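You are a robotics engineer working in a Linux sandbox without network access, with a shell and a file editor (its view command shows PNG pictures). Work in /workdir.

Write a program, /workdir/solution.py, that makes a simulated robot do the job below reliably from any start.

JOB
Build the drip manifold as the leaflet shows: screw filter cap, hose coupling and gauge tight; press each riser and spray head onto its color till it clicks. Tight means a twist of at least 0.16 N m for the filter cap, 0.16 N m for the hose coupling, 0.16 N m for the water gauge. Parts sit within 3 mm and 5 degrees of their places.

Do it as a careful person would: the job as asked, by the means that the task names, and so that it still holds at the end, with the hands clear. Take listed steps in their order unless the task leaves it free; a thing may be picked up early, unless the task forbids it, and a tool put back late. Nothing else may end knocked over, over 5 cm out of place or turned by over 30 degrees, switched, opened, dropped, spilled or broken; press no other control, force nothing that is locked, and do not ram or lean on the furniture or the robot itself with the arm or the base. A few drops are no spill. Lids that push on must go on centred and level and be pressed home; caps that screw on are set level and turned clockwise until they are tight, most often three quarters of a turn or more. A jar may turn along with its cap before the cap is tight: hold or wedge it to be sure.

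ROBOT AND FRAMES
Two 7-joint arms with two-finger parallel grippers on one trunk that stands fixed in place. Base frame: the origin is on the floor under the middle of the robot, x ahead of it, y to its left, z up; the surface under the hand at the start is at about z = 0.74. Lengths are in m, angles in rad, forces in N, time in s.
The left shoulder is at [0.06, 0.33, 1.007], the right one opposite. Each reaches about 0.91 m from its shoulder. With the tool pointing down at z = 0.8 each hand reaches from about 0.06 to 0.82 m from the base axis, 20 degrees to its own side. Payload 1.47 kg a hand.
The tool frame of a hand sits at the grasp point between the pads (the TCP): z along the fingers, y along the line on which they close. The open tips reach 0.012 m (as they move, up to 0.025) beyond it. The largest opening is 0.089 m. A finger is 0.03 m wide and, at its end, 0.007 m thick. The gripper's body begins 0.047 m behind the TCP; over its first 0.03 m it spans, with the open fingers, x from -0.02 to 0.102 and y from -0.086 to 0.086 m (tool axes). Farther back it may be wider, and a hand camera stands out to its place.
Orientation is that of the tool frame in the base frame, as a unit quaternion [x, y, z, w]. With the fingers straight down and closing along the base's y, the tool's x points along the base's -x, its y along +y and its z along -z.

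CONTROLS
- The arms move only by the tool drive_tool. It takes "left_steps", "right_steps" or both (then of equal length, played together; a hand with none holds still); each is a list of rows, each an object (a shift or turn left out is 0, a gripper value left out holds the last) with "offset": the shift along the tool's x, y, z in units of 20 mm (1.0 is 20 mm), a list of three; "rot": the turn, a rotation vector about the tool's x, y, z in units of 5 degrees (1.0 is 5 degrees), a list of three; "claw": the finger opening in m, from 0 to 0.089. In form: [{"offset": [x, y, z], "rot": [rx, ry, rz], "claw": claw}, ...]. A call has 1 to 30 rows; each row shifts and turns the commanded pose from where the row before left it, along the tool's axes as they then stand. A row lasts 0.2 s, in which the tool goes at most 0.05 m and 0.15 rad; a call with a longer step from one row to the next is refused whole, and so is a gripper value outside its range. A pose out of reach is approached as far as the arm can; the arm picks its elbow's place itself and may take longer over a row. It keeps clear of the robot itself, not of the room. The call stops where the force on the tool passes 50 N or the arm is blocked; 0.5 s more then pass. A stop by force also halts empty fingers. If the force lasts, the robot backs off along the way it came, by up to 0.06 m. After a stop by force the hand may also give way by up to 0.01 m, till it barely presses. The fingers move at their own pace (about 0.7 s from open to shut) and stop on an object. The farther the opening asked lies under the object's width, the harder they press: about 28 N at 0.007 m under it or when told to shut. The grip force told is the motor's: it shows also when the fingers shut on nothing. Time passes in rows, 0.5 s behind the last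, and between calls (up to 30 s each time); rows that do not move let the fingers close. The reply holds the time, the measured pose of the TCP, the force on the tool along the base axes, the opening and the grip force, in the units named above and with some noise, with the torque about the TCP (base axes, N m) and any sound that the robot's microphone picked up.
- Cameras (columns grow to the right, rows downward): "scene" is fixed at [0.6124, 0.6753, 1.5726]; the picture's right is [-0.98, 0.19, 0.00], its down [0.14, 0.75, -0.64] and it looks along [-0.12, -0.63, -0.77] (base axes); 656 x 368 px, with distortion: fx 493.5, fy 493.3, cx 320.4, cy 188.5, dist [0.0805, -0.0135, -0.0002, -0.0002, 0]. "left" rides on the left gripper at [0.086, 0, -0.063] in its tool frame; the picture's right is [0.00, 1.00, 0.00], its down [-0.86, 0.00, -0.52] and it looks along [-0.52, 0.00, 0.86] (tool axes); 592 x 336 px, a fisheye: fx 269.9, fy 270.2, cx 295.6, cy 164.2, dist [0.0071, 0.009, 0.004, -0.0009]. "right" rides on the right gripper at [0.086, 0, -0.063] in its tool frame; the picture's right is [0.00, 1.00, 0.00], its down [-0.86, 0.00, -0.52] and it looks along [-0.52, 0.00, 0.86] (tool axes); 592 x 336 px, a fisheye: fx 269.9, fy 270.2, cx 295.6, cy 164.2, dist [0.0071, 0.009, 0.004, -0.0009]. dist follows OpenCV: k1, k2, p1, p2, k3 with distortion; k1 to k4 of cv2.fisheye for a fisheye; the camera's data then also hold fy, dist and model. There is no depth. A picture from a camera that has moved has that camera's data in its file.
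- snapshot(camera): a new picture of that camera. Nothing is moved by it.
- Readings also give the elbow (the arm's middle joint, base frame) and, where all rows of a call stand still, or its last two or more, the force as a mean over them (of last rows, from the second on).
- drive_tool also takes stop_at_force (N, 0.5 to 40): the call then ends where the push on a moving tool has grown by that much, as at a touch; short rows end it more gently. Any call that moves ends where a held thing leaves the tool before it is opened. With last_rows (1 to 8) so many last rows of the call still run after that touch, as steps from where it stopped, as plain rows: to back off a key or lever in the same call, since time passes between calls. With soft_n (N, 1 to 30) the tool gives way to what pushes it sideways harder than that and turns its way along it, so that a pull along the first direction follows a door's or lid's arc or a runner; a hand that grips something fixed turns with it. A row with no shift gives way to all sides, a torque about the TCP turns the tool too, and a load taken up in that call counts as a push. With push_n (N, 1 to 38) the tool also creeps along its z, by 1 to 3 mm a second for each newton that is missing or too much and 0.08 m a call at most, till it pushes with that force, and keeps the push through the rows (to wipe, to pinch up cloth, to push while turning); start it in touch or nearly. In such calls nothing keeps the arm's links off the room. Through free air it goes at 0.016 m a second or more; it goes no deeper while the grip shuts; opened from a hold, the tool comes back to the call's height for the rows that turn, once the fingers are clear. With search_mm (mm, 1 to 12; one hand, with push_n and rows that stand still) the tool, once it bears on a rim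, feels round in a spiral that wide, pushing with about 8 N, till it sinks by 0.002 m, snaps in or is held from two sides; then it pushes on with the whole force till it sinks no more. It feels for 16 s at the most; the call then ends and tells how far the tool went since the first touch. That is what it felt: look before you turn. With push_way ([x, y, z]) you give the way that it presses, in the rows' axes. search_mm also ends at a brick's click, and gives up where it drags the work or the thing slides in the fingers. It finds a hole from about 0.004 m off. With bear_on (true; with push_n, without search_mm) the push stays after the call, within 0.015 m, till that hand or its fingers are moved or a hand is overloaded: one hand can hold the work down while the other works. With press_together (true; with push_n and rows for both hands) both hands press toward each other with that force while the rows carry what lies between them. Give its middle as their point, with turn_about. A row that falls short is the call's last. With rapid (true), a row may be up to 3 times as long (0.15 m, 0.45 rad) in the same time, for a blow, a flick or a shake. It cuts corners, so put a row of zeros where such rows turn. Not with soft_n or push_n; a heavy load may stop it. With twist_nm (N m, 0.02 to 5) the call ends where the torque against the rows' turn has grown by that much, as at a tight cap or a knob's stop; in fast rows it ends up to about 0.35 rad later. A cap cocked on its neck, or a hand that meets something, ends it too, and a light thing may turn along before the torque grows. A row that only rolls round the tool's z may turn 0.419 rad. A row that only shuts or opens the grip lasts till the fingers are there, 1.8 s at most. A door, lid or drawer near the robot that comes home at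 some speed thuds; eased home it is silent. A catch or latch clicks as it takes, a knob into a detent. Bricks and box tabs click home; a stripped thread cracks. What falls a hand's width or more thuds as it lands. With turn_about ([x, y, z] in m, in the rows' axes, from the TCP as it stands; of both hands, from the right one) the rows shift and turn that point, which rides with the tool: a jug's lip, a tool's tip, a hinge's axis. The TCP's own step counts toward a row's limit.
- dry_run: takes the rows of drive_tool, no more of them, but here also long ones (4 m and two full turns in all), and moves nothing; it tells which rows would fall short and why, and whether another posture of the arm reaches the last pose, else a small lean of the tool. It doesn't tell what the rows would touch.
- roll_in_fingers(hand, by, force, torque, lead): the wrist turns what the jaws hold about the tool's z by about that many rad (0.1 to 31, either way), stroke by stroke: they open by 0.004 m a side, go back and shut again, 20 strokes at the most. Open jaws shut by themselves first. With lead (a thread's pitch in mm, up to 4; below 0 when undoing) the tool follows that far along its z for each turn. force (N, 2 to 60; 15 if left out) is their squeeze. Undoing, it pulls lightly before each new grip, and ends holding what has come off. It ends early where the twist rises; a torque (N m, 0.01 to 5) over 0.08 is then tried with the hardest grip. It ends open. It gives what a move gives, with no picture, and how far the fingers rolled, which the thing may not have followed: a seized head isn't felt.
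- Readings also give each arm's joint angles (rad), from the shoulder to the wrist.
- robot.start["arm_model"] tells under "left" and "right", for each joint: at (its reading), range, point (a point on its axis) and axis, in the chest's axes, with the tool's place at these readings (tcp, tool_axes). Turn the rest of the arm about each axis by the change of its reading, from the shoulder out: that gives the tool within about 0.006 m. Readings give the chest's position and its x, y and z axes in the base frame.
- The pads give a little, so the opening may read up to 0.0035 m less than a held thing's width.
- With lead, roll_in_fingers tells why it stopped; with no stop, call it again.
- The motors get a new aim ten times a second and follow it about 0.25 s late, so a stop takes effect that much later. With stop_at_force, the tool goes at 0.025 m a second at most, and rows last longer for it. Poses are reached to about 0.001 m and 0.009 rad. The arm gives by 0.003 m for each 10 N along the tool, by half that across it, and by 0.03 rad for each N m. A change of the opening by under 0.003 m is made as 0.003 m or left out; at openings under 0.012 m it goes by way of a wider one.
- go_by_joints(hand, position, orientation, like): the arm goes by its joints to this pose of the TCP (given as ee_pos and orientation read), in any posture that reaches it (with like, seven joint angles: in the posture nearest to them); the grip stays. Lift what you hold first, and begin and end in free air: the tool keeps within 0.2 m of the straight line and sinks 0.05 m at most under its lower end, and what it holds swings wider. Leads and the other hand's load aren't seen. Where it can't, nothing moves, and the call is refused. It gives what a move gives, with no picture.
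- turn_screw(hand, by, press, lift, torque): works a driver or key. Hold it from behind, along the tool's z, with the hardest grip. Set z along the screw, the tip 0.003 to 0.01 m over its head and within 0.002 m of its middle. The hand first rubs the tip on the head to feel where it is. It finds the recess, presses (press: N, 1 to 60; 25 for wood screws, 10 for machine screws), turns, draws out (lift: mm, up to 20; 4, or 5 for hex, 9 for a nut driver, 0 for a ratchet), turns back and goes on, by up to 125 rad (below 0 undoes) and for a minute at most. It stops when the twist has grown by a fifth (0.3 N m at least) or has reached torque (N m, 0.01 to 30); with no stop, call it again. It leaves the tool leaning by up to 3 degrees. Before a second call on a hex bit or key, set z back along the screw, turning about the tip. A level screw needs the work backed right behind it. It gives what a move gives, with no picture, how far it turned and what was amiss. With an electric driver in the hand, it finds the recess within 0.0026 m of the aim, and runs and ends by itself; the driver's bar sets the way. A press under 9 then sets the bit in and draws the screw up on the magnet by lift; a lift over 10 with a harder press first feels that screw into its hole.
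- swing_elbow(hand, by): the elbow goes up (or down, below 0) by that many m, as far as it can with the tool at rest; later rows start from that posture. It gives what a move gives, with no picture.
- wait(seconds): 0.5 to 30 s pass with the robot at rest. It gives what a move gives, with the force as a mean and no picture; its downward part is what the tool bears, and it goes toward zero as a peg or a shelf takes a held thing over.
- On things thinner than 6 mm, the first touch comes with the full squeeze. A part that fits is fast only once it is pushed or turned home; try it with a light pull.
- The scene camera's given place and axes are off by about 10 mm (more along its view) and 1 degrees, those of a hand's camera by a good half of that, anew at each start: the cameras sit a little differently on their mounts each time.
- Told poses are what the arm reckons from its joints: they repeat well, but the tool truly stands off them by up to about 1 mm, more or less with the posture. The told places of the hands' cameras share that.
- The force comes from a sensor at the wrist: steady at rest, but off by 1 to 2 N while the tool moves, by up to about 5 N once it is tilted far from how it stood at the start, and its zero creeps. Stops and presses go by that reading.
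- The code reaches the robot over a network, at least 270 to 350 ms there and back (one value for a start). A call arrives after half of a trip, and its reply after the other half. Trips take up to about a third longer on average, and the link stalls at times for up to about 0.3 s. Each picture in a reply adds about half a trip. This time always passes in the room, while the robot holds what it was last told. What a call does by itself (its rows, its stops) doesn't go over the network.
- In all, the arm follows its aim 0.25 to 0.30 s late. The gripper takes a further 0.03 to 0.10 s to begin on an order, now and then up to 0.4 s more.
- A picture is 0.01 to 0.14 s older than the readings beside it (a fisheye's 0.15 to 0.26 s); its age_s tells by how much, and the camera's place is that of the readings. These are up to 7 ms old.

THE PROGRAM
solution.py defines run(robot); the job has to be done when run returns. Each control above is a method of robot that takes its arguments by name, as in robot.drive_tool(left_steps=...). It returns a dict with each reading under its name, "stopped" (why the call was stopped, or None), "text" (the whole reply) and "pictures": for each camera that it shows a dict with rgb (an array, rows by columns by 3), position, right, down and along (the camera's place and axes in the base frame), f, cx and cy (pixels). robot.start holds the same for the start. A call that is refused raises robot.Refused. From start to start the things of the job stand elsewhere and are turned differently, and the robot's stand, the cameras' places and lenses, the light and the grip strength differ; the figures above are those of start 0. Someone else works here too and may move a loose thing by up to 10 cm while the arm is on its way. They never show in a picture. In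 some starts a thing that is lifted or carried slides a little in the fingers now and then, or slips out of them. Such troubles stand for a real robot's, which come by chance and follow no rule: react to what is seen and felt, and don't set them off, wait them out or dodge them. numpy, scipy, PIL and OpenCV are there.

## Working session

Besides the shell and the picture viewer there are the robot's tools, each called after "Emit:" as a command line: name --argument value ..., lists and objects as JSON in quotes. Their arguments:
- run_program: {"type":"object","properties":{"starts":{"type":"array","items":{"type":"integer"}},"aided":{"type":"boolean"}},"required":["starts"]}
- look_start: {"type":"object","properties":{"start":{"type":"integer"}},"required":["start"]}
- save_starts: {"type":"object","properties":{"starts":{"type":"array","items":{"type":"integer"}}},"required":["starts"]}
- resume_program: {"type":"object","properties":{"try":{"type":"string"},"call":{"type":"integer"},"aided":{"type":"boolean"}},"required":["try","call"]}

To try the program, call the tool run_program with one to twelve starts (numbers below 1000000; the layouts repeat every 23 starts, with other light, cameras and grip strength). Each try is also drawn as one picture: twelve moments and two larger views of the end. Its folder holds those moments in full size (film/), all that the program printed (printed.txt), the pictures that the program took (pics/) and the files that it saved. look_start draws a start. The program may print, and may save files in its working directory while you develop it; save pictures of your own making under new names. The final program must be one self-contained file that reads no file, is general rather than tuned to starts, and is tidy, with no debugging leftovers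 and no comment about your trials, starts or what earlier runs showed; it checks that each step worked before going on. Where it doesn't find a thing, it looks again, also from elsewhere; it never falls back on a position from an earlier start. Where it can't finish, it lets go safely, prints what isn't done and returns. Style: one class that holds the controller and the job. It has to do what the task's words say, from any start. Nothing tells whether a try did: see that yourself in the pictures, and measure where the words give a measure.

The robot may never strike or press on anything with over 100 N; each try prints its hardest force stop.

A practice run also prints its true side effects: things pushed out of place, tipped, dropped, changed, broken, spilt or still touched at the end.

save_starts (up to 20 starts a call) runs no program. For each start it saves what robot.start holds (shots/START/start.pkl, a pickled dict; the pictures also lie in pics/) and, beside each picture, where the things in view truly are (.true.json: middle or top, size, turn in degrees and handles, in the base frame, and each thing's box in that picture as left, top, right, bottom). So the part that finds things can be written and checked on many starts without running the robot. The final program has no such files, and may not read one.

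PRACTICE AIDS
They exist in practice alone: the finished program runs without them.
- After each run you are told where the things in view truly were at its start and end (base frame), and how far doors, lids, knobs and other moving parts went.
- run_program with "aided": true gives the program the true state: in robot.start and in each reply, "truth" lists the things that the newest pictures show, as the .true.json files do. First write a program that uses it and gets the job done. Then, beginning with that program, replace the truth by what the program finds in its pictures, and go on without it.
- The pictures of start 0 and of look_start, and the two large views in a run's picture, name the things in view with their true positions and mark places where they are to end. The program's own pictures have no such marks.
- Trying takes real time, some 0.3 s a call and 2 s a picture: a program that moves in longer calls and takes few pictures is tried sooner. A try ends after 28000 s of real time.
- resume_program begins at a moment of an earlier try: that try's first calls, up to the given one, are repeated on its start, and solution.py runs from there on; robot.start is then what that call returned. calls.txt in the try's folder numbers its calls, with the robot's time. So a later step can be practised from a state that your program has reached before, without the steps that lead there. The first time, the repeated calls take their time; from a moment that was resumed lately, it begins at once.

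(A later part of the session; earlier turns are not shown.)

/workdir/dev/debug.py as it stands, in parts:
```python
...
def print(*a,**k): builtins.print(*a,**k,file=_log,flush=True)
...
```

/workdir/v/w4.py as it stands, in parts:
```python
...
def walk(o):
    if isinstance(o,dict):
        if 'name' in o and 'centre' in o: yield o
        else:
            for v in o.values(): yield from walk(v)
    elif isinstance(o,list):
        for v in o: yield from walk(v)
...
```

Emit:
run_program --starts '[231,232,233,234,235,236,237,238,239,240,241,253]'

```text
start 231: the program ran to its end; ended at 1176 s after 646 calls; force stops 1, the hardest at 50 N; side effects: none; picture: runs/057_start231/film.png
truly, at the start (base frame, m): drip manifold middle [0.682, -0.085, 0.78], turned -90.0 degrees; filter screen middle [0.571, 0.181, 0.763], turned 80.0 degrees; filter cap middle [0.807, 0.222, 0.754], turned 157.0 degrees; hose coupling middle [0.555, -0.079, 0.753], turned 108.0 degrees; water gauge middle [0.502, 0.085, 0.759], turned -152.0 degrees; red riser middle [0.816, -0.35, 0.748], turned -97.0 degrees; red spray head middle [0.603, -0.128, 0.748], turned 94.0 degrees; yellow riser middle [0.653, -0.332, 0.787], turned -93.0 degrees; yellow spray head middle [0.666, 0.185, 0.748], turned 120.0 degrees; green riser middle [0.491, -0.324, 0.795], turned -93.0 degrees; green spray head middle [0.605, -0.204, 0.748], turned 5.0 degrees; blue riser middle [0.599, -0.329, 0.802], turned -93.0 degrees; blue spray head middle [0.626, 0.214, 0.748], turned -108.0 degrees; gauge block middle [0.555, 0.02, 0.748], turned -90.0 degrees; thumb nut middle [0.54, 0.363, 0.747], turned -90.0 degrees; riser block middle [0.572, -0.328, 0.749], turned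 -93.0 degrees
truly, at the end (base frame, m): drip manifold middle [0.683, -0.083, 0.78], turned -91.0 degrees; filter cap middle [0.685, 0.002, 0.824], turned 129.0 degrees; hose coupling middle [0.685, 0.067, 0.822], turned 156.0 degrees; water gauge middle [0.684, -0.068, 0.813], turned -143.0 degrees; red riser middle [0.683, -0.123, 0.823], turned -162.0 degrees; red spray head middle [0.683, -0.123, 0.858], turned -162.0 degrees; yellow riser middle [0.682, -0.16, 0.831], turned -92.0 degrees; yellow spray head middle [0.682, -0.16, 0.873], turned -180.0 degrees; green riser middle [0.682, -0.197, 0.838], turned -34.0 degrees; green spray head middle [0.682, -0.197, 0.888], turned -161.0 degrees; blue riser middle [0.681, -0.234, 0.846], turned -109.0 degrees; blue spray head middle [0.681, -0.234, 0.903], turned 180.0 degrees; end cap middle [0.52, 0.45, 0.747], turned -90.0 degrees; thumb nut middle [0.54, 0.363, 0.747], turned -90.0 degrees; shaft bridge middle [0.525, 0.645, 0.745], turned -90.0 degrees; chain sprocket middle [0.598, 0.465, 0.749], turned -90.0 degrees
The manifold is built.

start 232: the program ran to its end; ended at 1139 s after 618 calls; force stops 1, the hardest at 50 N; side effects: none; picture: runs/057_start232/film.png
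truly, at the start (base frame, m): drip manifold middle [0.57, 0.119, 0.78], turned -95.0 degrees; filter screen middle [0.601, 0.495, 0.763], turned -84.0 degrees; filter cap middle [0.687, 0.388, 0.754], turned 37.0 degrees; hose coupling middle [0.451, 0.292, 0.753], turned 112.0 degrees; water gauge middle [0.478, 0.381, 0.759], turned 178.0 degrees; red riser middle [0.444, 0.109, 0.748], turned -115.0 degrees; red spray head middle [0.48, 0.027, 0.748], turned -53.0 degrees; yellow riser middle [0.59, -0.116, 0.787], turned -91.0 degrees; yellow spray head middle [0.432, 0.035, 0.748], turned 160.0 degrees; green riser middle [0.428, -0.115, 0.795], turned -91.0 degrees; green spray head middle [0.386, -0.173, 0.748], turned 55.0 degrees; blue riser middle [0.536, -0.116, 0.802], turned -91.0 degrees; blue spray head middle [0.387, 0.192, 0.748], turned 26.0 degrees; gauge block middle [0.455, 0.22, 0.748], turned -90.0 degrees; riser block middle [0.509, -0.116, 0.749], turned -91.0 degrees; thumb nut middle [0.44, 0.563, 0.747], turned -90.0 degrees
truly, at the end (base frame, m): drip manifold middle [0.571, 0.121, 0.78], turned -95.0 degrees; filter cap middle [0.579, 0.206, 0.824], turned 13.0 degrees; hose coupling middle [0.585, 0.27, 0.822], turned 91.0 degrees; water gauge middle [0.573, 0.136, 0.813], turned 179.0 degrees; red riser middle [0.568, 0.081, 0.823], turned 148.0 degrees; red spray head middle [0.568, 0.081, 0.858], turned -21.0 degrees; yellow riser middle [0.564, 0.044, 0.831], turned -21.0 degrees; yellow spray head middle [0.564, 0.044, 0.873], turned -141.0 degrees; green riser middle [0.561, 0.008, 0.838], turned -143.0 degrees; green spray head middle [0.561, 0.008, 0.888], turned -170.0 degrees; blue riser middle [0.557, -0.029, 0.846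], turned -54.0 degrees; blue spray head middle [0.557, -0.029, 0.903], turned -65.0 degrees; thumb nut middle [0.44, 0.563, 0.747], turned -90.0 degrees; end cap middle [0.42, 0.65, 0.747], turned -90.0 degrees; thumb nut middle [0.51, 0.583, 0.747], turned -90.0 degrees; chain sprocket middle [0.498, 0.665, 0.749], turned -90.0 degrees
Setback: the filter screen is not where it was.
Setback: the green riser slipped from the fingers.
The manifold is built.

start 233: the program ran to its end; ended at 1002 s after 553 calls; force stops 0; side effects: none; picture: runs/057_start233/film.png
truly, at the start (base frame, m): drip manifold middle [0.599, -0.044, 0.78], turned -90.0 degrees; filter screen middle [0.561, 0.215, 0.763], turned 60.0 degrees; filter cap middle [0.666, 0.287, 0.754], turned 108.0 degrees; hose coupling middle [0.504, 0.292, 0.753], turned 138.0 degrees; water gauge middle [0.41, 0.149, 0.759], turned -114.0 degrees; red riser middle [0.448, -0.336, 0.748], turned -151.0 degrees; red spray head middle [0.43, 0.088, 0.748], turned -85.0 degrees; yellow riser middle [0.681, -0.292, 0.787], turned -80.0 degrees; yellow spray head middle [0.487, -0.134, 0.748], turned 54.0 degrees; green riser middle [0.521, -0.32, 0.795], turned -80.0 degrees; green spray head middle [0.768, -0.365, 0.748], turned -19.0 degrees; blue riser middle [0.628, -0.301, 0.802], turned -80.0 degrees; blue spray head middle [0.481, 0.011, 0.748], turned -137.0 degrees; riser block middle [0.601, -0.306, 0.749], turned -80.0 degrees; gauge block middle [0.505, 0.07, 0.748], turned -90.0 degrees; manifold leaflet middle [0.79, 0.025, 0.873], turned -90.0 degrees
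truly, at the end (base frame, m): drip manifold middle [0.598, -0.043, 0.78], turned -90.0 degrees; filter cap middle [0.598, 0.042, 0.824], turned 76.0 degrees; hose coupling middle [0.598, 0.107, 0.822], turned 87.0 degrees; water gauge middle [0.598, -0.028, 0.813], turned -92.0 degrees; red riser middle [0.598, -0.083, 0.823], turned 153.0 degrees; red spray head middle [0.598, -0.083, 0.858], turned 166.0 degrees; yellow riser middle [0.598, -0.12, 0.831], turned -66.0 degrees; yellow spray head middle [0.598, -0.12, 0.873], turned -165.0 degrees; green riser middle [0.598, -0.157, 0.838], turned -38.0 degrees; green spray head middle [0.598, -0.157, 0.888], turned 174.0 degrees; blue riser middle [0.598, -0.194, 0.846], turned -65.0 degrees; blue spray head middle [0.598, -0.194, 0.903], turned 180.0 degrees
The manifold is built.

start 234: the program ran to its end; ended at 1033 s after 568 calls; force stops 0; side effects: none; picture: runs/057_start234/film.png
truly, at the start (base frame, m): drip manifold middle [0.679, -0.089, 0.78], turned -89.0 degrees; filter screen middle [0.527, 0.16, 0.763], turned 108.0 degrees; filter cap middle [0.593, 0.163, 0.754], turned 1.0 degrees; hose coupling middle [0.576, -0.168, 0.753], turned -101.0 degrees; water gauge middle [0.552, -0.095, 0.759], turned -32.0 degrees; red riser middle [0.518, -0.203, 0.748], turned 151.0 degrees; red spray head middle [0.588, -0.266, 0.748], turned 108.0 degrees; yellow riser middle [0.692, -0.339, 0.787], turned -87.0 degrees; yellow spray head middle [0.604, 0.219, 0.748], turned -120.0 degrees; green riser middle [0.53, -0.347, 0.795], turned -87.0 degrees; green spray head middle [0.733, -0.416, 0.748], turned -15.0 degrees; blue riser middle [0.638, -0.342, 0.802], turned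 -87.0 degrees; blue spray head middle [0.677, 0.146, 0.748], turned -33.0 degrees; riser block middle [0.611, -0.343, 0.749], turned -87.0 degrees; gauge block middle [0.555, 0.02, 0.748], turned -90.0 degrees
truly, at the end (base frame, m): drip manifold middle [0.678, -0.086, 0.78], turned -89.0 degrees; filter cap middle [0.677, -0.001, 0.824], turned 40.0 degrees; hose coupling middle [0.676, 0.064, 0.822], turned 175.0 degrees; water gauge middle [0.678, -0.071, 0.813], turned -44.0 degrees; red riser middle [0.679, -0.126, 0.823], turned 165.0 degrees; red spray head middle [0.679, -0.126, 0.858], turned 150.0 degrees; yellow riser middle [0.68, -0.163, 0.831], turned -27.0 degrees; yellow spray head middle [0.68, -0.163, 0.873], turned 163.0 degrees; green riser middle [0.68, -0.2, 0.838], turned -27.0 degrees; green spray head middle [0.68, -0.2, 0.888], turned 165.0 degrees; blue riser middle [0.681, -0.237, 0.846], turned -58.0 degrees; blue spray head middle [0.681, -0.237, 0.903], turned -102.0 degrees; chain sprocket middle [0.598, 0.465, 0.749], turned -90.0 degrees
The manifold is built.

start 235: the program ran to its end; ended at 1047 s after 575 calls; force stops 0; side effects: none; picture: runs/057_start235/film.png
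truly, at the start (base frame, m): drip manifold middle [0.639, 0.129, 0.78], turned -91.0 degrees; filter screen middle [0.535, 0.14, 0.763], turned 92.0 degrees; filter cap middle [0.479, 0.374, 0.754], turned -48.0 degrees; hose coupling middle [0.478, 0.301, 0.753], turned 69.0 degrees; water gauge middle [0.673, 0.365, 0.759], turned 167.0 degrees; red riser middle [0.751, -0.191, 0.748], turned -106.0 degrees; red spray head middle [0.529, 0.041, 0.748], turned 67.0 degrees; yellow riser middle [0.651, -0.147, 0.787], turned -90.0 degrees; yellow spray head middle [0.527, -0.071, 0.748], turned 26.0 degrees; green riser middle [0.489, -0.147, 0.795], turned -90.0 degrees; green spray head middle [0.463, 0.098, 0.748], turned -8.0 degrees; blue riser middle [0.597, -0.147, 0.802], turned -90.0 degrees; blue spray head middle [0.717, -0.144, 0.748], turned -96.0 degrees; riser block middle [0.57, -0.147, 0.749], turned -90.0 degrees; gauge block middle [0.505, 0.22, 0.748], turned -90.0 degrees
truly, at the end (base frame, m): drip manifold middle [0.637, 0.129, 0.78], turned -90.0 degrees; filter cap middle [0.638, 0.214, 0.824], turned -103.0 degrees; hose coupling middle [0.638, 0.279, 0.822], turned 114.0 degrees; water gauge middle [0.637, 0.144, 0.813], turned 161.0 degrees; red riser middle [0.637, 0.089, 0.823], turned 129.0 degrees; red spray head middle [0.637, 0.089, 0.858], turned 145.0 degrees; yellow riser middle [0.636, 0.052, 0.831], turned -16.0 degrees; yellow spray head middle [0.636, 0.052, 0.873], turned -150.0 degrees; green riser middle [0.636, 0.015, 0.838], turned -153.0 degrees; green spray head middle [0.636, 0.015, 0.888], turned -165.0 degrees; blue riser middle [0.636, -0.022, 0.846], turned -123.0 degrees; blue spray head middle [0.636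, -0.022, 0.903], turned -76.0 degrees; thumb nut middle [0.49, 0.563, 0.747], turned -90.0 degrees; thumb nut middle [0.56, 0.583, 0.747], turned -90.0 degrees
Setback: the red riser slipped from the fingers.
The manifold is built.

start 236: the program ran to its end; ended at 1024 s after 550 calls; force stops 2, the hardest at 50 N; side effects: none; picture: runs/057_start236/film.png
truly, at the start (base frame, m): drip manifold middle [0.632, -0.035, 0.78], turned -90.0 degrees; filter screen middle [0.581, 0.256, 0.763], turned -107.0 degrees; filter cap middle [0.758, 0.28, 0.754], turned -127.0 degrees; hose coupling middle [0.419, 0.031, 0.753], turned -23.0 degrees; water gauge middle [0.525, 0.065, 0.759], turned -76.0 degrees; red riser middle [0.48, -0.205, 0.748], turned 166.0 degrees; red spray head middle [0.472, -0.021, 0.748], turned -146.0 degrees; yellow riser middle [0.647, -0.313, 0.787], turned -92.0 degrees; yellow spray head middle [0.438, -0.221, 0.748], turned 91.0 degrees; green riser middle [0.485, -0.309, 0.795], turned -92.0 degrees; green spray head middle [0.522, -0.125, 0.748], turned -39.0 degrees; blue riser middle [0.593, -0.312, 0.802], turned -92.0 degrees; blue spray head middle [0.749, -0.349, 0.748], turned 154.0 degrees; riser block middle [0.566, -0.311, 0.749], turned -92.0 degrees; gauge block middle [0.49, 0.052, 0.748], turned -62.0 degrees
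truly, at the end (base frame, m): drip manifold middle [0.63, -0.031, 0.78], turned -90.0 degrees; filter cap middle [0.629, 0.054, 0.824], turned -161.0 degrees; hose coupling middle [0.628, 0.119, 0.822], turned 160.0 degrees; water gauge middle [0.629, -0.016, 0.813], turned -85.0 degrees; red riser middle [0.63, -0.071, 0.823], turned -176.0 degrees; red spray head middle [0.63, -0.071, 0.858], turned 150.0 degrees; yellow riser middle [0.63, -0.108, 0.831], turned -46.0 degrees; yellow spray head middle [0.63, -0.108, 0.873], turned 180.0 degrees; green riser middle [0.63, -0.145, 0.838], turned -63.0 degrees; green spray head middle [0.63, -0.145, 0.888], turned 165.0 degrees; blue riser middle [0.631, -0.182, 0.846], turned -91.0 degrees; blue spray head middle [0.631, -0.182, 0.903], turned -74.0 degrees; end cap middle [0.47, 0.5, 0.747], turned -90.0 degrees; thumb nut middle [0.49, 0.413, 0.747], turned -90.0 degrees; chain sprocket middle [0.548, 0.515, 0.749], turned -90.0 degrees; thumb nut middle [0.56, 0.433, 0.747], turned -90.0 degrees
The manifold is built.

start 237: the program ran to its end; ended at 1057 s after 584 calls; force stops 0; side effects: none; picture: runs/057_start237/film.png
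truly, at the start (base frame, m): drip manifold middle [0.632, -0.085, 0.78], turned -90.0 degrees; filter screen middle [0.533, 0.187, 0.763], turned 167.0 degrees; filter cap middle [0.436, -0.076, 0.754], turned -110.0 degrees; hose coupling middle [0.469, 0.145, 0.753], turned -40.0 degrees; water gauge middle [0.496, 0.262, 0.759], turned -163.0 degrees; red riser middle [0.542, -0.311, 0.748], turned -86.0 degrees; red spray head middle [0.67, 0.155, 0.748], turned -35.0 degrees; yellow riser middle [0.619, -0.367, 0.787], turned -84.0 degrees; yellow spray head middle [0.503, -0.11, 0.748], turned 75.0 degrees; green riser middle [0.458, -0.382, 0.795], turned -84.0 degrees; green spray head middle [0.682, -0.349, 0.748], turned -121.0 degrees; blue riser middle [0.566, -0.372, 0.802], turned -84.0 degrees; blue spray head middle [0.789, -0.332, 0.748], turned 67.0 degrees; gauge block middle [0.505, 0.02, 0.748], turned -90.0 degrees; riser block middle [0.539, -0.374, 0.749], turned -84.0 degrees; thumb nut middle [0.49, 0.363, 0.747], turned -90.0 degrees
truly, at the end (base frame, m): drip manifold middle [0.631, -0.085, 0.78], turned -90.0 degrees; filter cap middle [0.631, 0.0, 0.824], turned -146.0 degrees; hose coupling middle [0.631, 0.065, 0.822], turned 113.0 degrees; water gauge middle [0.631, -0.07, 0.813], turned 170.0 degrees; red riser middle [0.631, -0.125, 0.823], turned -152.0 degrees; red spray head middle [0.63, -0.125, 0.858], turned -164.0 degrees; yellow riser middle [0.63, -0.162, 0.831], turned -41.0 degrees; yellow spray head middle [0.63, -0.162, 0.873], turned -165.0 degrees; green riser middle [0.63, -0.199, 0.838], turned -27.0 degrees; green spray head middle [0.63, -0.199, 0.888], turned 180.0 degrees; blue riser middle [0.63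, -0.236, 0.846], turned -87.0 degrees; blue spray head middle [0.63, -0.236, 0.903], turned -72.0 degrees; end cap middle [0.47, 0.45, 0.747], turned -90.0 degrees; thumb nut middle [0.49, 0.363, 0.747], turned -90.0 degrees; shaft bridge middle [0.475, 0.645, 0.745], turned -90.0 degrees; chain sprocket middle [0.548, 0.465, 0.749], turned -90.0 degrees
The manifold is built.

start 238: the program ran to its end; ended at 1027 s after 550 calls; force stops 0; side effects: none; picture: runs/057_start238/film.png
truly, at the start (base frame, m): drip manifold middle [0.621, 0.066, 0.78], turned -88.0 degrees; filter screen middle [0.518, -0.038, 0.763], turned -44.0 degrees; filter cap middle [0.502, 0.24, 0.754], turned -156.0 degrees; hose coupling middle [0.653, 0.324, 0.753], turned -135.0 degrees; water gauge middle [0.448, -0.119, 0.759], turned -19.0 degrees; red riser middle [0.54, 0.041, 0.748], turned 154.0 degrees; red spray head middle [0.46, 0.056, 0.748], turned 138.0 degrees; yellow riser middle [0.693, -0.293, 0.787], turned -98.0 degrees; yellow spray head middle [0.482, -0.192, 0.748], turned 116.0 degrees; green riser middle [0.533, -0.271, 0.795], turned -98.0 degrees; green spray head middle [0.532, -0.108, 0.748], turned 32.0 degrees; blue riser middle [0.64, -0.286, 0.802], turned -98.0 degrees; blue spray head middle [0.525, -0.198, 0.748], turned -150.0 degrees; gauge block middle [0.505, 0.12, 0.748], turned -90.0 degrees; riser block middle [0.613, -0.282, 0.749], turned -98.0 degrees
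truly, at the end (base frame, m): drip manifold middle [0.621, 0.069, 0.78], turned -88.0 degrees; filter cap middle [0.618, 0.154, 0.824], turned -116.0 degrees; hose coupling middle [0.617, 0.219, 0.822], turned 99.0 degrees; water gauge middle [0.62, 0.084, 0.813], turned 33.0 degrees; red riser middle [0.622, 0.029, 0.823], turned -162.0 degrees; red spray head middle [0.622, 0.029, 0.858], turned 150.0 degrees; yellow riser middle [0.623, -0.008, 0.831], turned -51.0 degrees; yellow spray head middle [0.623, -0.008, 0.873], turned -165.0 degrees; green riser middle [0.624, -0.045, 0.838], turned -36.0 degrees; green spray head middle [0.624, -0.045, 0.888], turned -164.0 degrees; blue riser middle [0.625, -0.082, 0.846], turned -95.0 degrees; blue spray head middle [0.624, -0.082, 0.903], turned -179.0 degrees
The manifold is built.

start 239: the program ran to its end; ended at 1164 s after 618 calls; force stops 0; side effects: none; picture: runs/057_start239/film.png
truly, at the start (base frame, m): drip manifold middle [0.702, -0.006, 0.78], turned -92.0 degrees; filter screen middle [0.723, 0.244, 0.763], turned 81.0 degrees; filter cap middle [0.718, 0.35, 0.754], turned -179.0 degrees; hose coupling middle [0.623, 0.324, 0.753], turned -163.0 degrees; water gauge middle [0.592, 0.199, 0.759], turned -19.0 degrees; red riser middle [0.594, -0.157, 0.748], turned -102.0 degrees; red spray head middle [0.595, -0.317, 0.748], turned 70.0 degrees; yellow riser middle [0.737, -0.254, 0.787], turned -95.0 degrees; yellow spray head middle [0.59, 0.05, 0.748], turned -128.0 degrees; green riser middle [0.576, -0.239, 0.795], turned -95.0 degrees; green spray head middle [0.875, -0.268, 0.748], turned 105.0 degrees; blue riser middle [0.683, -0.249, 0.802], turned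 -95.0 degrees; blue spray head middle [0.536, 0.067, 0.748], turned 27.0 degrees; gauge block middle [0.605, 0.12, 0.748], turned -90.0 degrees; riser block middle [0.656, -0.247, 0.749], turned -95.0 degrees; thumb nut middle [0.59, 0.463, 0.747], turned -90.0 degrees
truly, at the end (base frame, m): drip manifold middle [0.701, -0.006, 0.78], turned -92.0 degrees; filter cap middle [0.703, 0.079, 0.824], turned 142.0 degrees; hose coupling middle [0.705, 0.144, 0.822], turned 111.0 degrees; water gauge middle [0.701, 0.009, 0.813], turned 32.0 degrees; red riser middle [0.7, -0.046, 0.823], turned -178.0 degrees; red spray head middle [0.7, -0.046, 0.858], turned -177.0 degrees; yellow riser middle [0.699, -0.083, 0.831], turned -82.0 degrees; yellow spray head middle [0.698, -0.083, 0.873], turned 164.0 degrees; green riser middle [0.698, -0.12, 0.838], turned -126.0 degrees; green spray head middle [0.698, -0.12, 0.888], turned 135.0 degrees; blue riser middle [0.697, -0.157, 0.846], turned -96.0 degrees; blue spray head middle [0.696, -0.157, 0.903], turned -91.0 degrees; end cap middle [0.57, 0.55, 0.747], turned -90.0 degrees; thumb nut middle [0.59, 0.463, 0.747], turned -90.0 degrees
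Setback: the filter cap is not where it was.
Setback: the red spray head is not where it was.
Setback: the green spray head slipped from the fingers.
The manifold is built.

start 240: the program ran to its end; ended at 946 s after 514 calls; force stops 0; side effects: none; picture: runs/057_start240/film.png
truly, at the start (base frame, m): drip manifold middle [0.625, 0.081, 0.78], turned -89.0 degrees; filter screen middle [0.457, 0.107, 0.763], turned -37.0 degrees; filter cap middle [0.574, 0.454, 0.754], turned 112.0 degrees; hose coupling middle [0.472, 0.05, 0.753], turned 75.0 degrees; water gauge middle [0.651, 0.306, 0.759], turned 21.0 degrees; red riser middle [0.607, -0.207, 0.748], turned -114.0 degrees; red spray head middle [0.527, 0.103, 0.748], turned 49.0 degrees; yellow riser middle [0.651, -0.147, 0.787], turned -90.0 degrees; yellow spray head middle [0.536, -0.076, 0.748], turned -54.0 degrees; green riser middle [0.489, -0.147, 0.795], turned -90.0 degrees; green spray head middle [0.49, 0.305, 0.748], turned 48.0 degrees; blue riser middle [0.597, -0.147, 0.802], turned -90.0 degrees; blue spray head middle [0.534, -0.015, 0.748], turned 104.0 degrees; gauge block middle [0.505, 0.22, 0.748], turned -90.0 degrees; riser block middle [0.57, -0.147, 0.749], turned -90.0 degrees; manifold leaflet middle [0.799, 0.115, 0.873], turned -90.0 degrees
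truly, at the end (base frame, m): drip manifold middle [0.624, 0.083, 0.78], turned -89.0 degrees; filter cap middle [0.622, 0.168, 0.824], turned 79.0 degrees; hose coupling middle [0.621, 0.233, 0.822], turned 115.0 degrees; water gauge middle [0.624, 0.098, 0.813], turned 8.0 degrees; red riser middle [0.625, 0.043, 0.823], turned -166.0 degrees; red spray head middle [0.625, 0.043, 0.858], turned -179.0 degrees; yellow riser middle [0.625, 0.006, 0.831], turned -137.0 degrees; yellow spray head middle [0.625, 0.006, 0.873], turned -164.0 degrees; green riser middle [0.626, -0.031, 0.838], turned -134.0 degrees; green spray head middle [0.626, -0.031, 0.888], turned -164.0 degrees; blue riser middle [0.627, -0.068, 0.846], turned -63.0 degrees; blue spray head middle [0.627, -0.068, 0.903], turned -92.0 degrees; thumb nut middle [0.49, 0.563, 0.747], turned -90.0 degrees; thumb nut middle [0.56, 0.583, 0.747], turned -90.0 degrees
The manifold is built.

start 241: the program ran to its end; ended at 1410 s after 694 calls; force stops 0; side effects: none; picture: runs/057_start241/film.png
truly, at the start (base frame, m): drip manifold middle [0.67, -0.012, 0.78], turned -135.0 degrees; filter screen middle [0.841, 0.364, 0.763], turned -162.0 degrees; filter cap middle [0.606, 0.093, 0.754], turned 108.0 degrees; hose coupling middle [0.792, 0.216, 0.753], turned -142.0 degrees; water gauge middle [0.454, -0.045, 0.759], turned -117.0 degrees; red riser middle [0.59, -0.338, 0.748], turned -63.0 degrees; red spray head middle [0.567, -0.294, 0.748], turned -21.0 degrees; yellow riser middle [0.465, -0.199, 0.787], turned -123.0 degrees; yellow spray head middle [0.509, 0.03, 0.748], turned -125.0 degrees; green riser middle [0.329, -0.11, 0.795], turned -123.0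 degrees; green spray head middle [0.469, -0.114, 0.748], turned 169.0 degrees; blue riser middle [0.419, -0.169, 0.802], turned -123.0 degrees; blue spray head middle [0.736, 0.174, 0.748], turned -170.0 degrees; riser block middle [0.397, -0.155, 0.749], turned -123.0 degrees; gauge block middle [0.654, 0.152, 0.748], turned -135.0 degrees; manifold leaflet middle [0.781, -0.137, 0.873], turned -134.0 degrees
truly, at the end (base frame, m): drip manifold middle [0.666, -0.01, 0.78], turned -136.0 degrees; filter cap middle [0.727, 0.049, 0.824], turned 147.0 degrees; hose coupling middle [0.774, 0.095, 0.822], turned 118.0 degrees; water gauge middle [0.677, 0.001, 0.813], turned 45.0 degrees; red riser middle [0.637, -0.037, 0.823], turned 122.0 degrees; red spray head middle [0.637, -0.037, 0.858], turned 86.0 degrees; yellow riser middle [0.61, -0.063, 0.831], turned -107.0 degrees; yellow spray head middle [0.61, -0.063, 0.873], turned 134.0 degrees; green riser middle [0.584, -0.089, 0.838], turned -152.0 degrees; green spray head middle [0.584, -0.089, 0.888], turned 125.0 degrees; blue riser middle [0.557, -0.114, 0.846], turned -34.0 degrees; blue spray head middle [0.557, -0.114, 0.903], turned -151.0 degrees
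Setback: the water gauge is not where it was.
Setback: the water gauge is not where it was.
The manifold is built.

start 253: the program ran to its end; ended at 1229 s after 682 calls; force stops 1, the hardest at 50 N; side effects: none; picture: runs/057_start253/film.png
truly, at the start (base frame, m): drip manifold middle [0.683, -0.013, 0.78], turned -135.0 degrees; filter screen middle [0.607, 0.037, 0.763], turned 178.0 degrees; filter cap middle [0.767, 0.223, 0.754], turned -107.0 degrees; hose coupling middle [0.682, 0.242, 0.753], turned 143.0 degrees; water gauge middle [0.503, 0.082, 0.759], turned 14.0 degrees; red riser middle [0.509, -0.045, 0.748], turned -133.0 degrees; red spray head middle [0.367, -0.039, 0.748], turned 33.0 degrees; yellow riser middle [0.498, -0.231, 0.787], turned -141.0 degrees; yellow spray head middle [0.591, 0.138, 0.748], turned -113.0 degrees; green riser middle [0.396, -0.105, 0.795], turned -141.0 degrees; green spray head middle [0.327, -0.08, 0.748], turned 26.0 degrees; blue riser middle [0.464, -0.189, 0.802], turned -141.0 degrees; blue spray head middle [0.543, -0.319, 0.748], turned -50.0 degrees; riser block middle [0.447, -0.168, 0.749], turned -141.0 degrees; gauge block middle [0.654, 0.152, 0.748], turned -135.0 degrees; manifold leaflet middle [0.787, -0.13, 0.873], turned -135.0 degrees
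truly, at the end (base frame, m): drip manifold middle [0.678, -0.01, 0.78], turned -136.0 degrees; filter cap middle [0.739, 0.049, 0.824], turned -130.0 degrees; hose coupling middle [0.785, 0.094, 0.822], turned 137.0 degrees; water gauge middle [0.688, 0.0, 0.813], turned 74.0 degrees; red riser middle [0.649, -0.038, 0.823], turned 137.0 degrees; red spray head middle [0.649, -0.038, 0.858], turned 134.0 degrees; yellow riser middle [0.622, -0.064, 0.831], turned -144.0 degrees; yellow spray head middle [0.622, -0.064, 0.873], turned 119.0 degrees; green riser middle [0.596, -0.089, 0.838], turned -145.0 degrees; green spray head middle [0.596, -0.089, 0.888], turned 118.0 degrees; blue riser middle [0.569, -0.115, 0.846], turned -147.0 degrees; blue spray head middle [0.569, -0.115, 0.903], turned 119.0 degrees
The manifold is built.
```

```bash
cd /workdir; ls runs/057_start236; head -5 runs/057_start236/calls.txt | cut -c1-300; grep -n -i "force\b.*stop\|stopped" runs/057_start236/calls.txt | head -5 | cut -c1-250
```

```text
calls.txt
film
film.png
pics
printed.txt
solution.py
1 2.2 s dry_run
2 5.8 s drive_tool
3 6.4 s dry_run
4 9.5 s drive_tool
5 9.8 s snapshot
```

View /workdir/runs/057_start232/film.png

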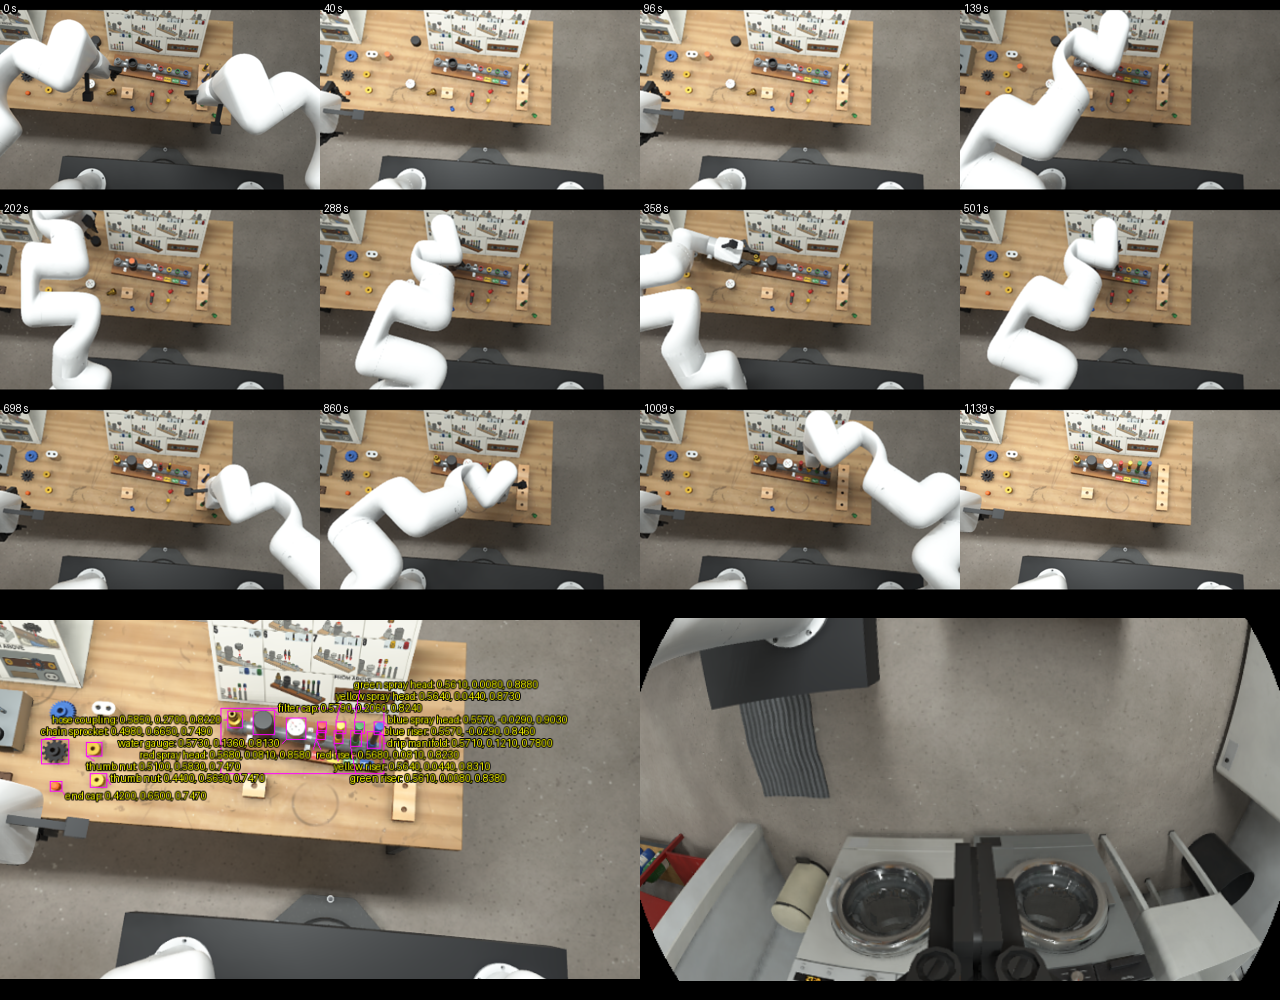

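```bash
cd /workdir && cmp solution.py v/final_v3.py && cmp solution.py runs/057_start231/solution.py && echo same; grep -n "#" solution.py | grep -v -- "-----"; sed -n 1,30p solution.py; grep -n "open(\|pickle\|truth\|import " solution.py; python3 - <<'E'
import ast,re,collections
src=open('/workdir/solution.py').read(); t=ast.parse(src)
names=[n.name for n in ast.walk(t) if isinstance(n,(ast.FunctionDef,ast.ClassDef))]
for n in t.body:
    if isinstance(n,ast.Assign): names+=[x.id for tg in n.targets for x in ast.walk(tg) if isinstance(x,ast.Name)]
words=collections.Counter(re.findall(r'\w+',src))
print('unused:',[n for n in names if words[n]<2]); print('classes:',[n.name for n in t.body if isinstance(n,ast.ClassDef)])
E
```

```text
same
481:# Mean and spread of warmth, of greenness and of lightness; how greenness goes with warmth.
499:# Paints that light and shadow turn into each other.
1362:            # The tag of its own colour looks much like a spray head.
1662:            # Its two ends look alike, so it is likely the wrong way round.
"""Build the drip manifold with two arms and their hand cameras.

Lengths are in mm, along the robot's base axes, with z = 0 on the table top. Poses are 4 x 4
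matrices, often stacked. A part's own z is its axis, starting at the end that goes on first.
"""
from types import SimpleNamespace as Record

import cv2
import numpy as np
from scipy.spatial.transform import Rotation

HANDS = ('left', 'right')
TABLE = np.array([0.0, 0.0, 0.74])
X, Y, Z = np.eye(3)
inverse = np.linalg.inv


# ---------------------------------------------------------------- geometry

def pose(place=(0, 0, 0), turn=(0, 0, 0)):
    """Poses from places and rotation vectors."""
    place, turn = np.broadcast_arrays(np.asarray(place, float), np.asarray(turn, float))
    result = np.tile(np.eye(4), place.shape[:-1] + (1, 1))
    turned = Rotation.from_rotvec(turn.reshape(-1, 3).copy()).as_matrix()
    result[..., :3, :3] = turned.reshape(place.shape + (3,))
    result[..., :3, 3] = place
    return result


def about(axis, degrees):
6:from types import SimpleNamespace as Record
8:import cv2
9:import numpy as np
10:from scipy.spatial.transform import Rotation
unused: ['__init__']
classes: ['Assembler']
```

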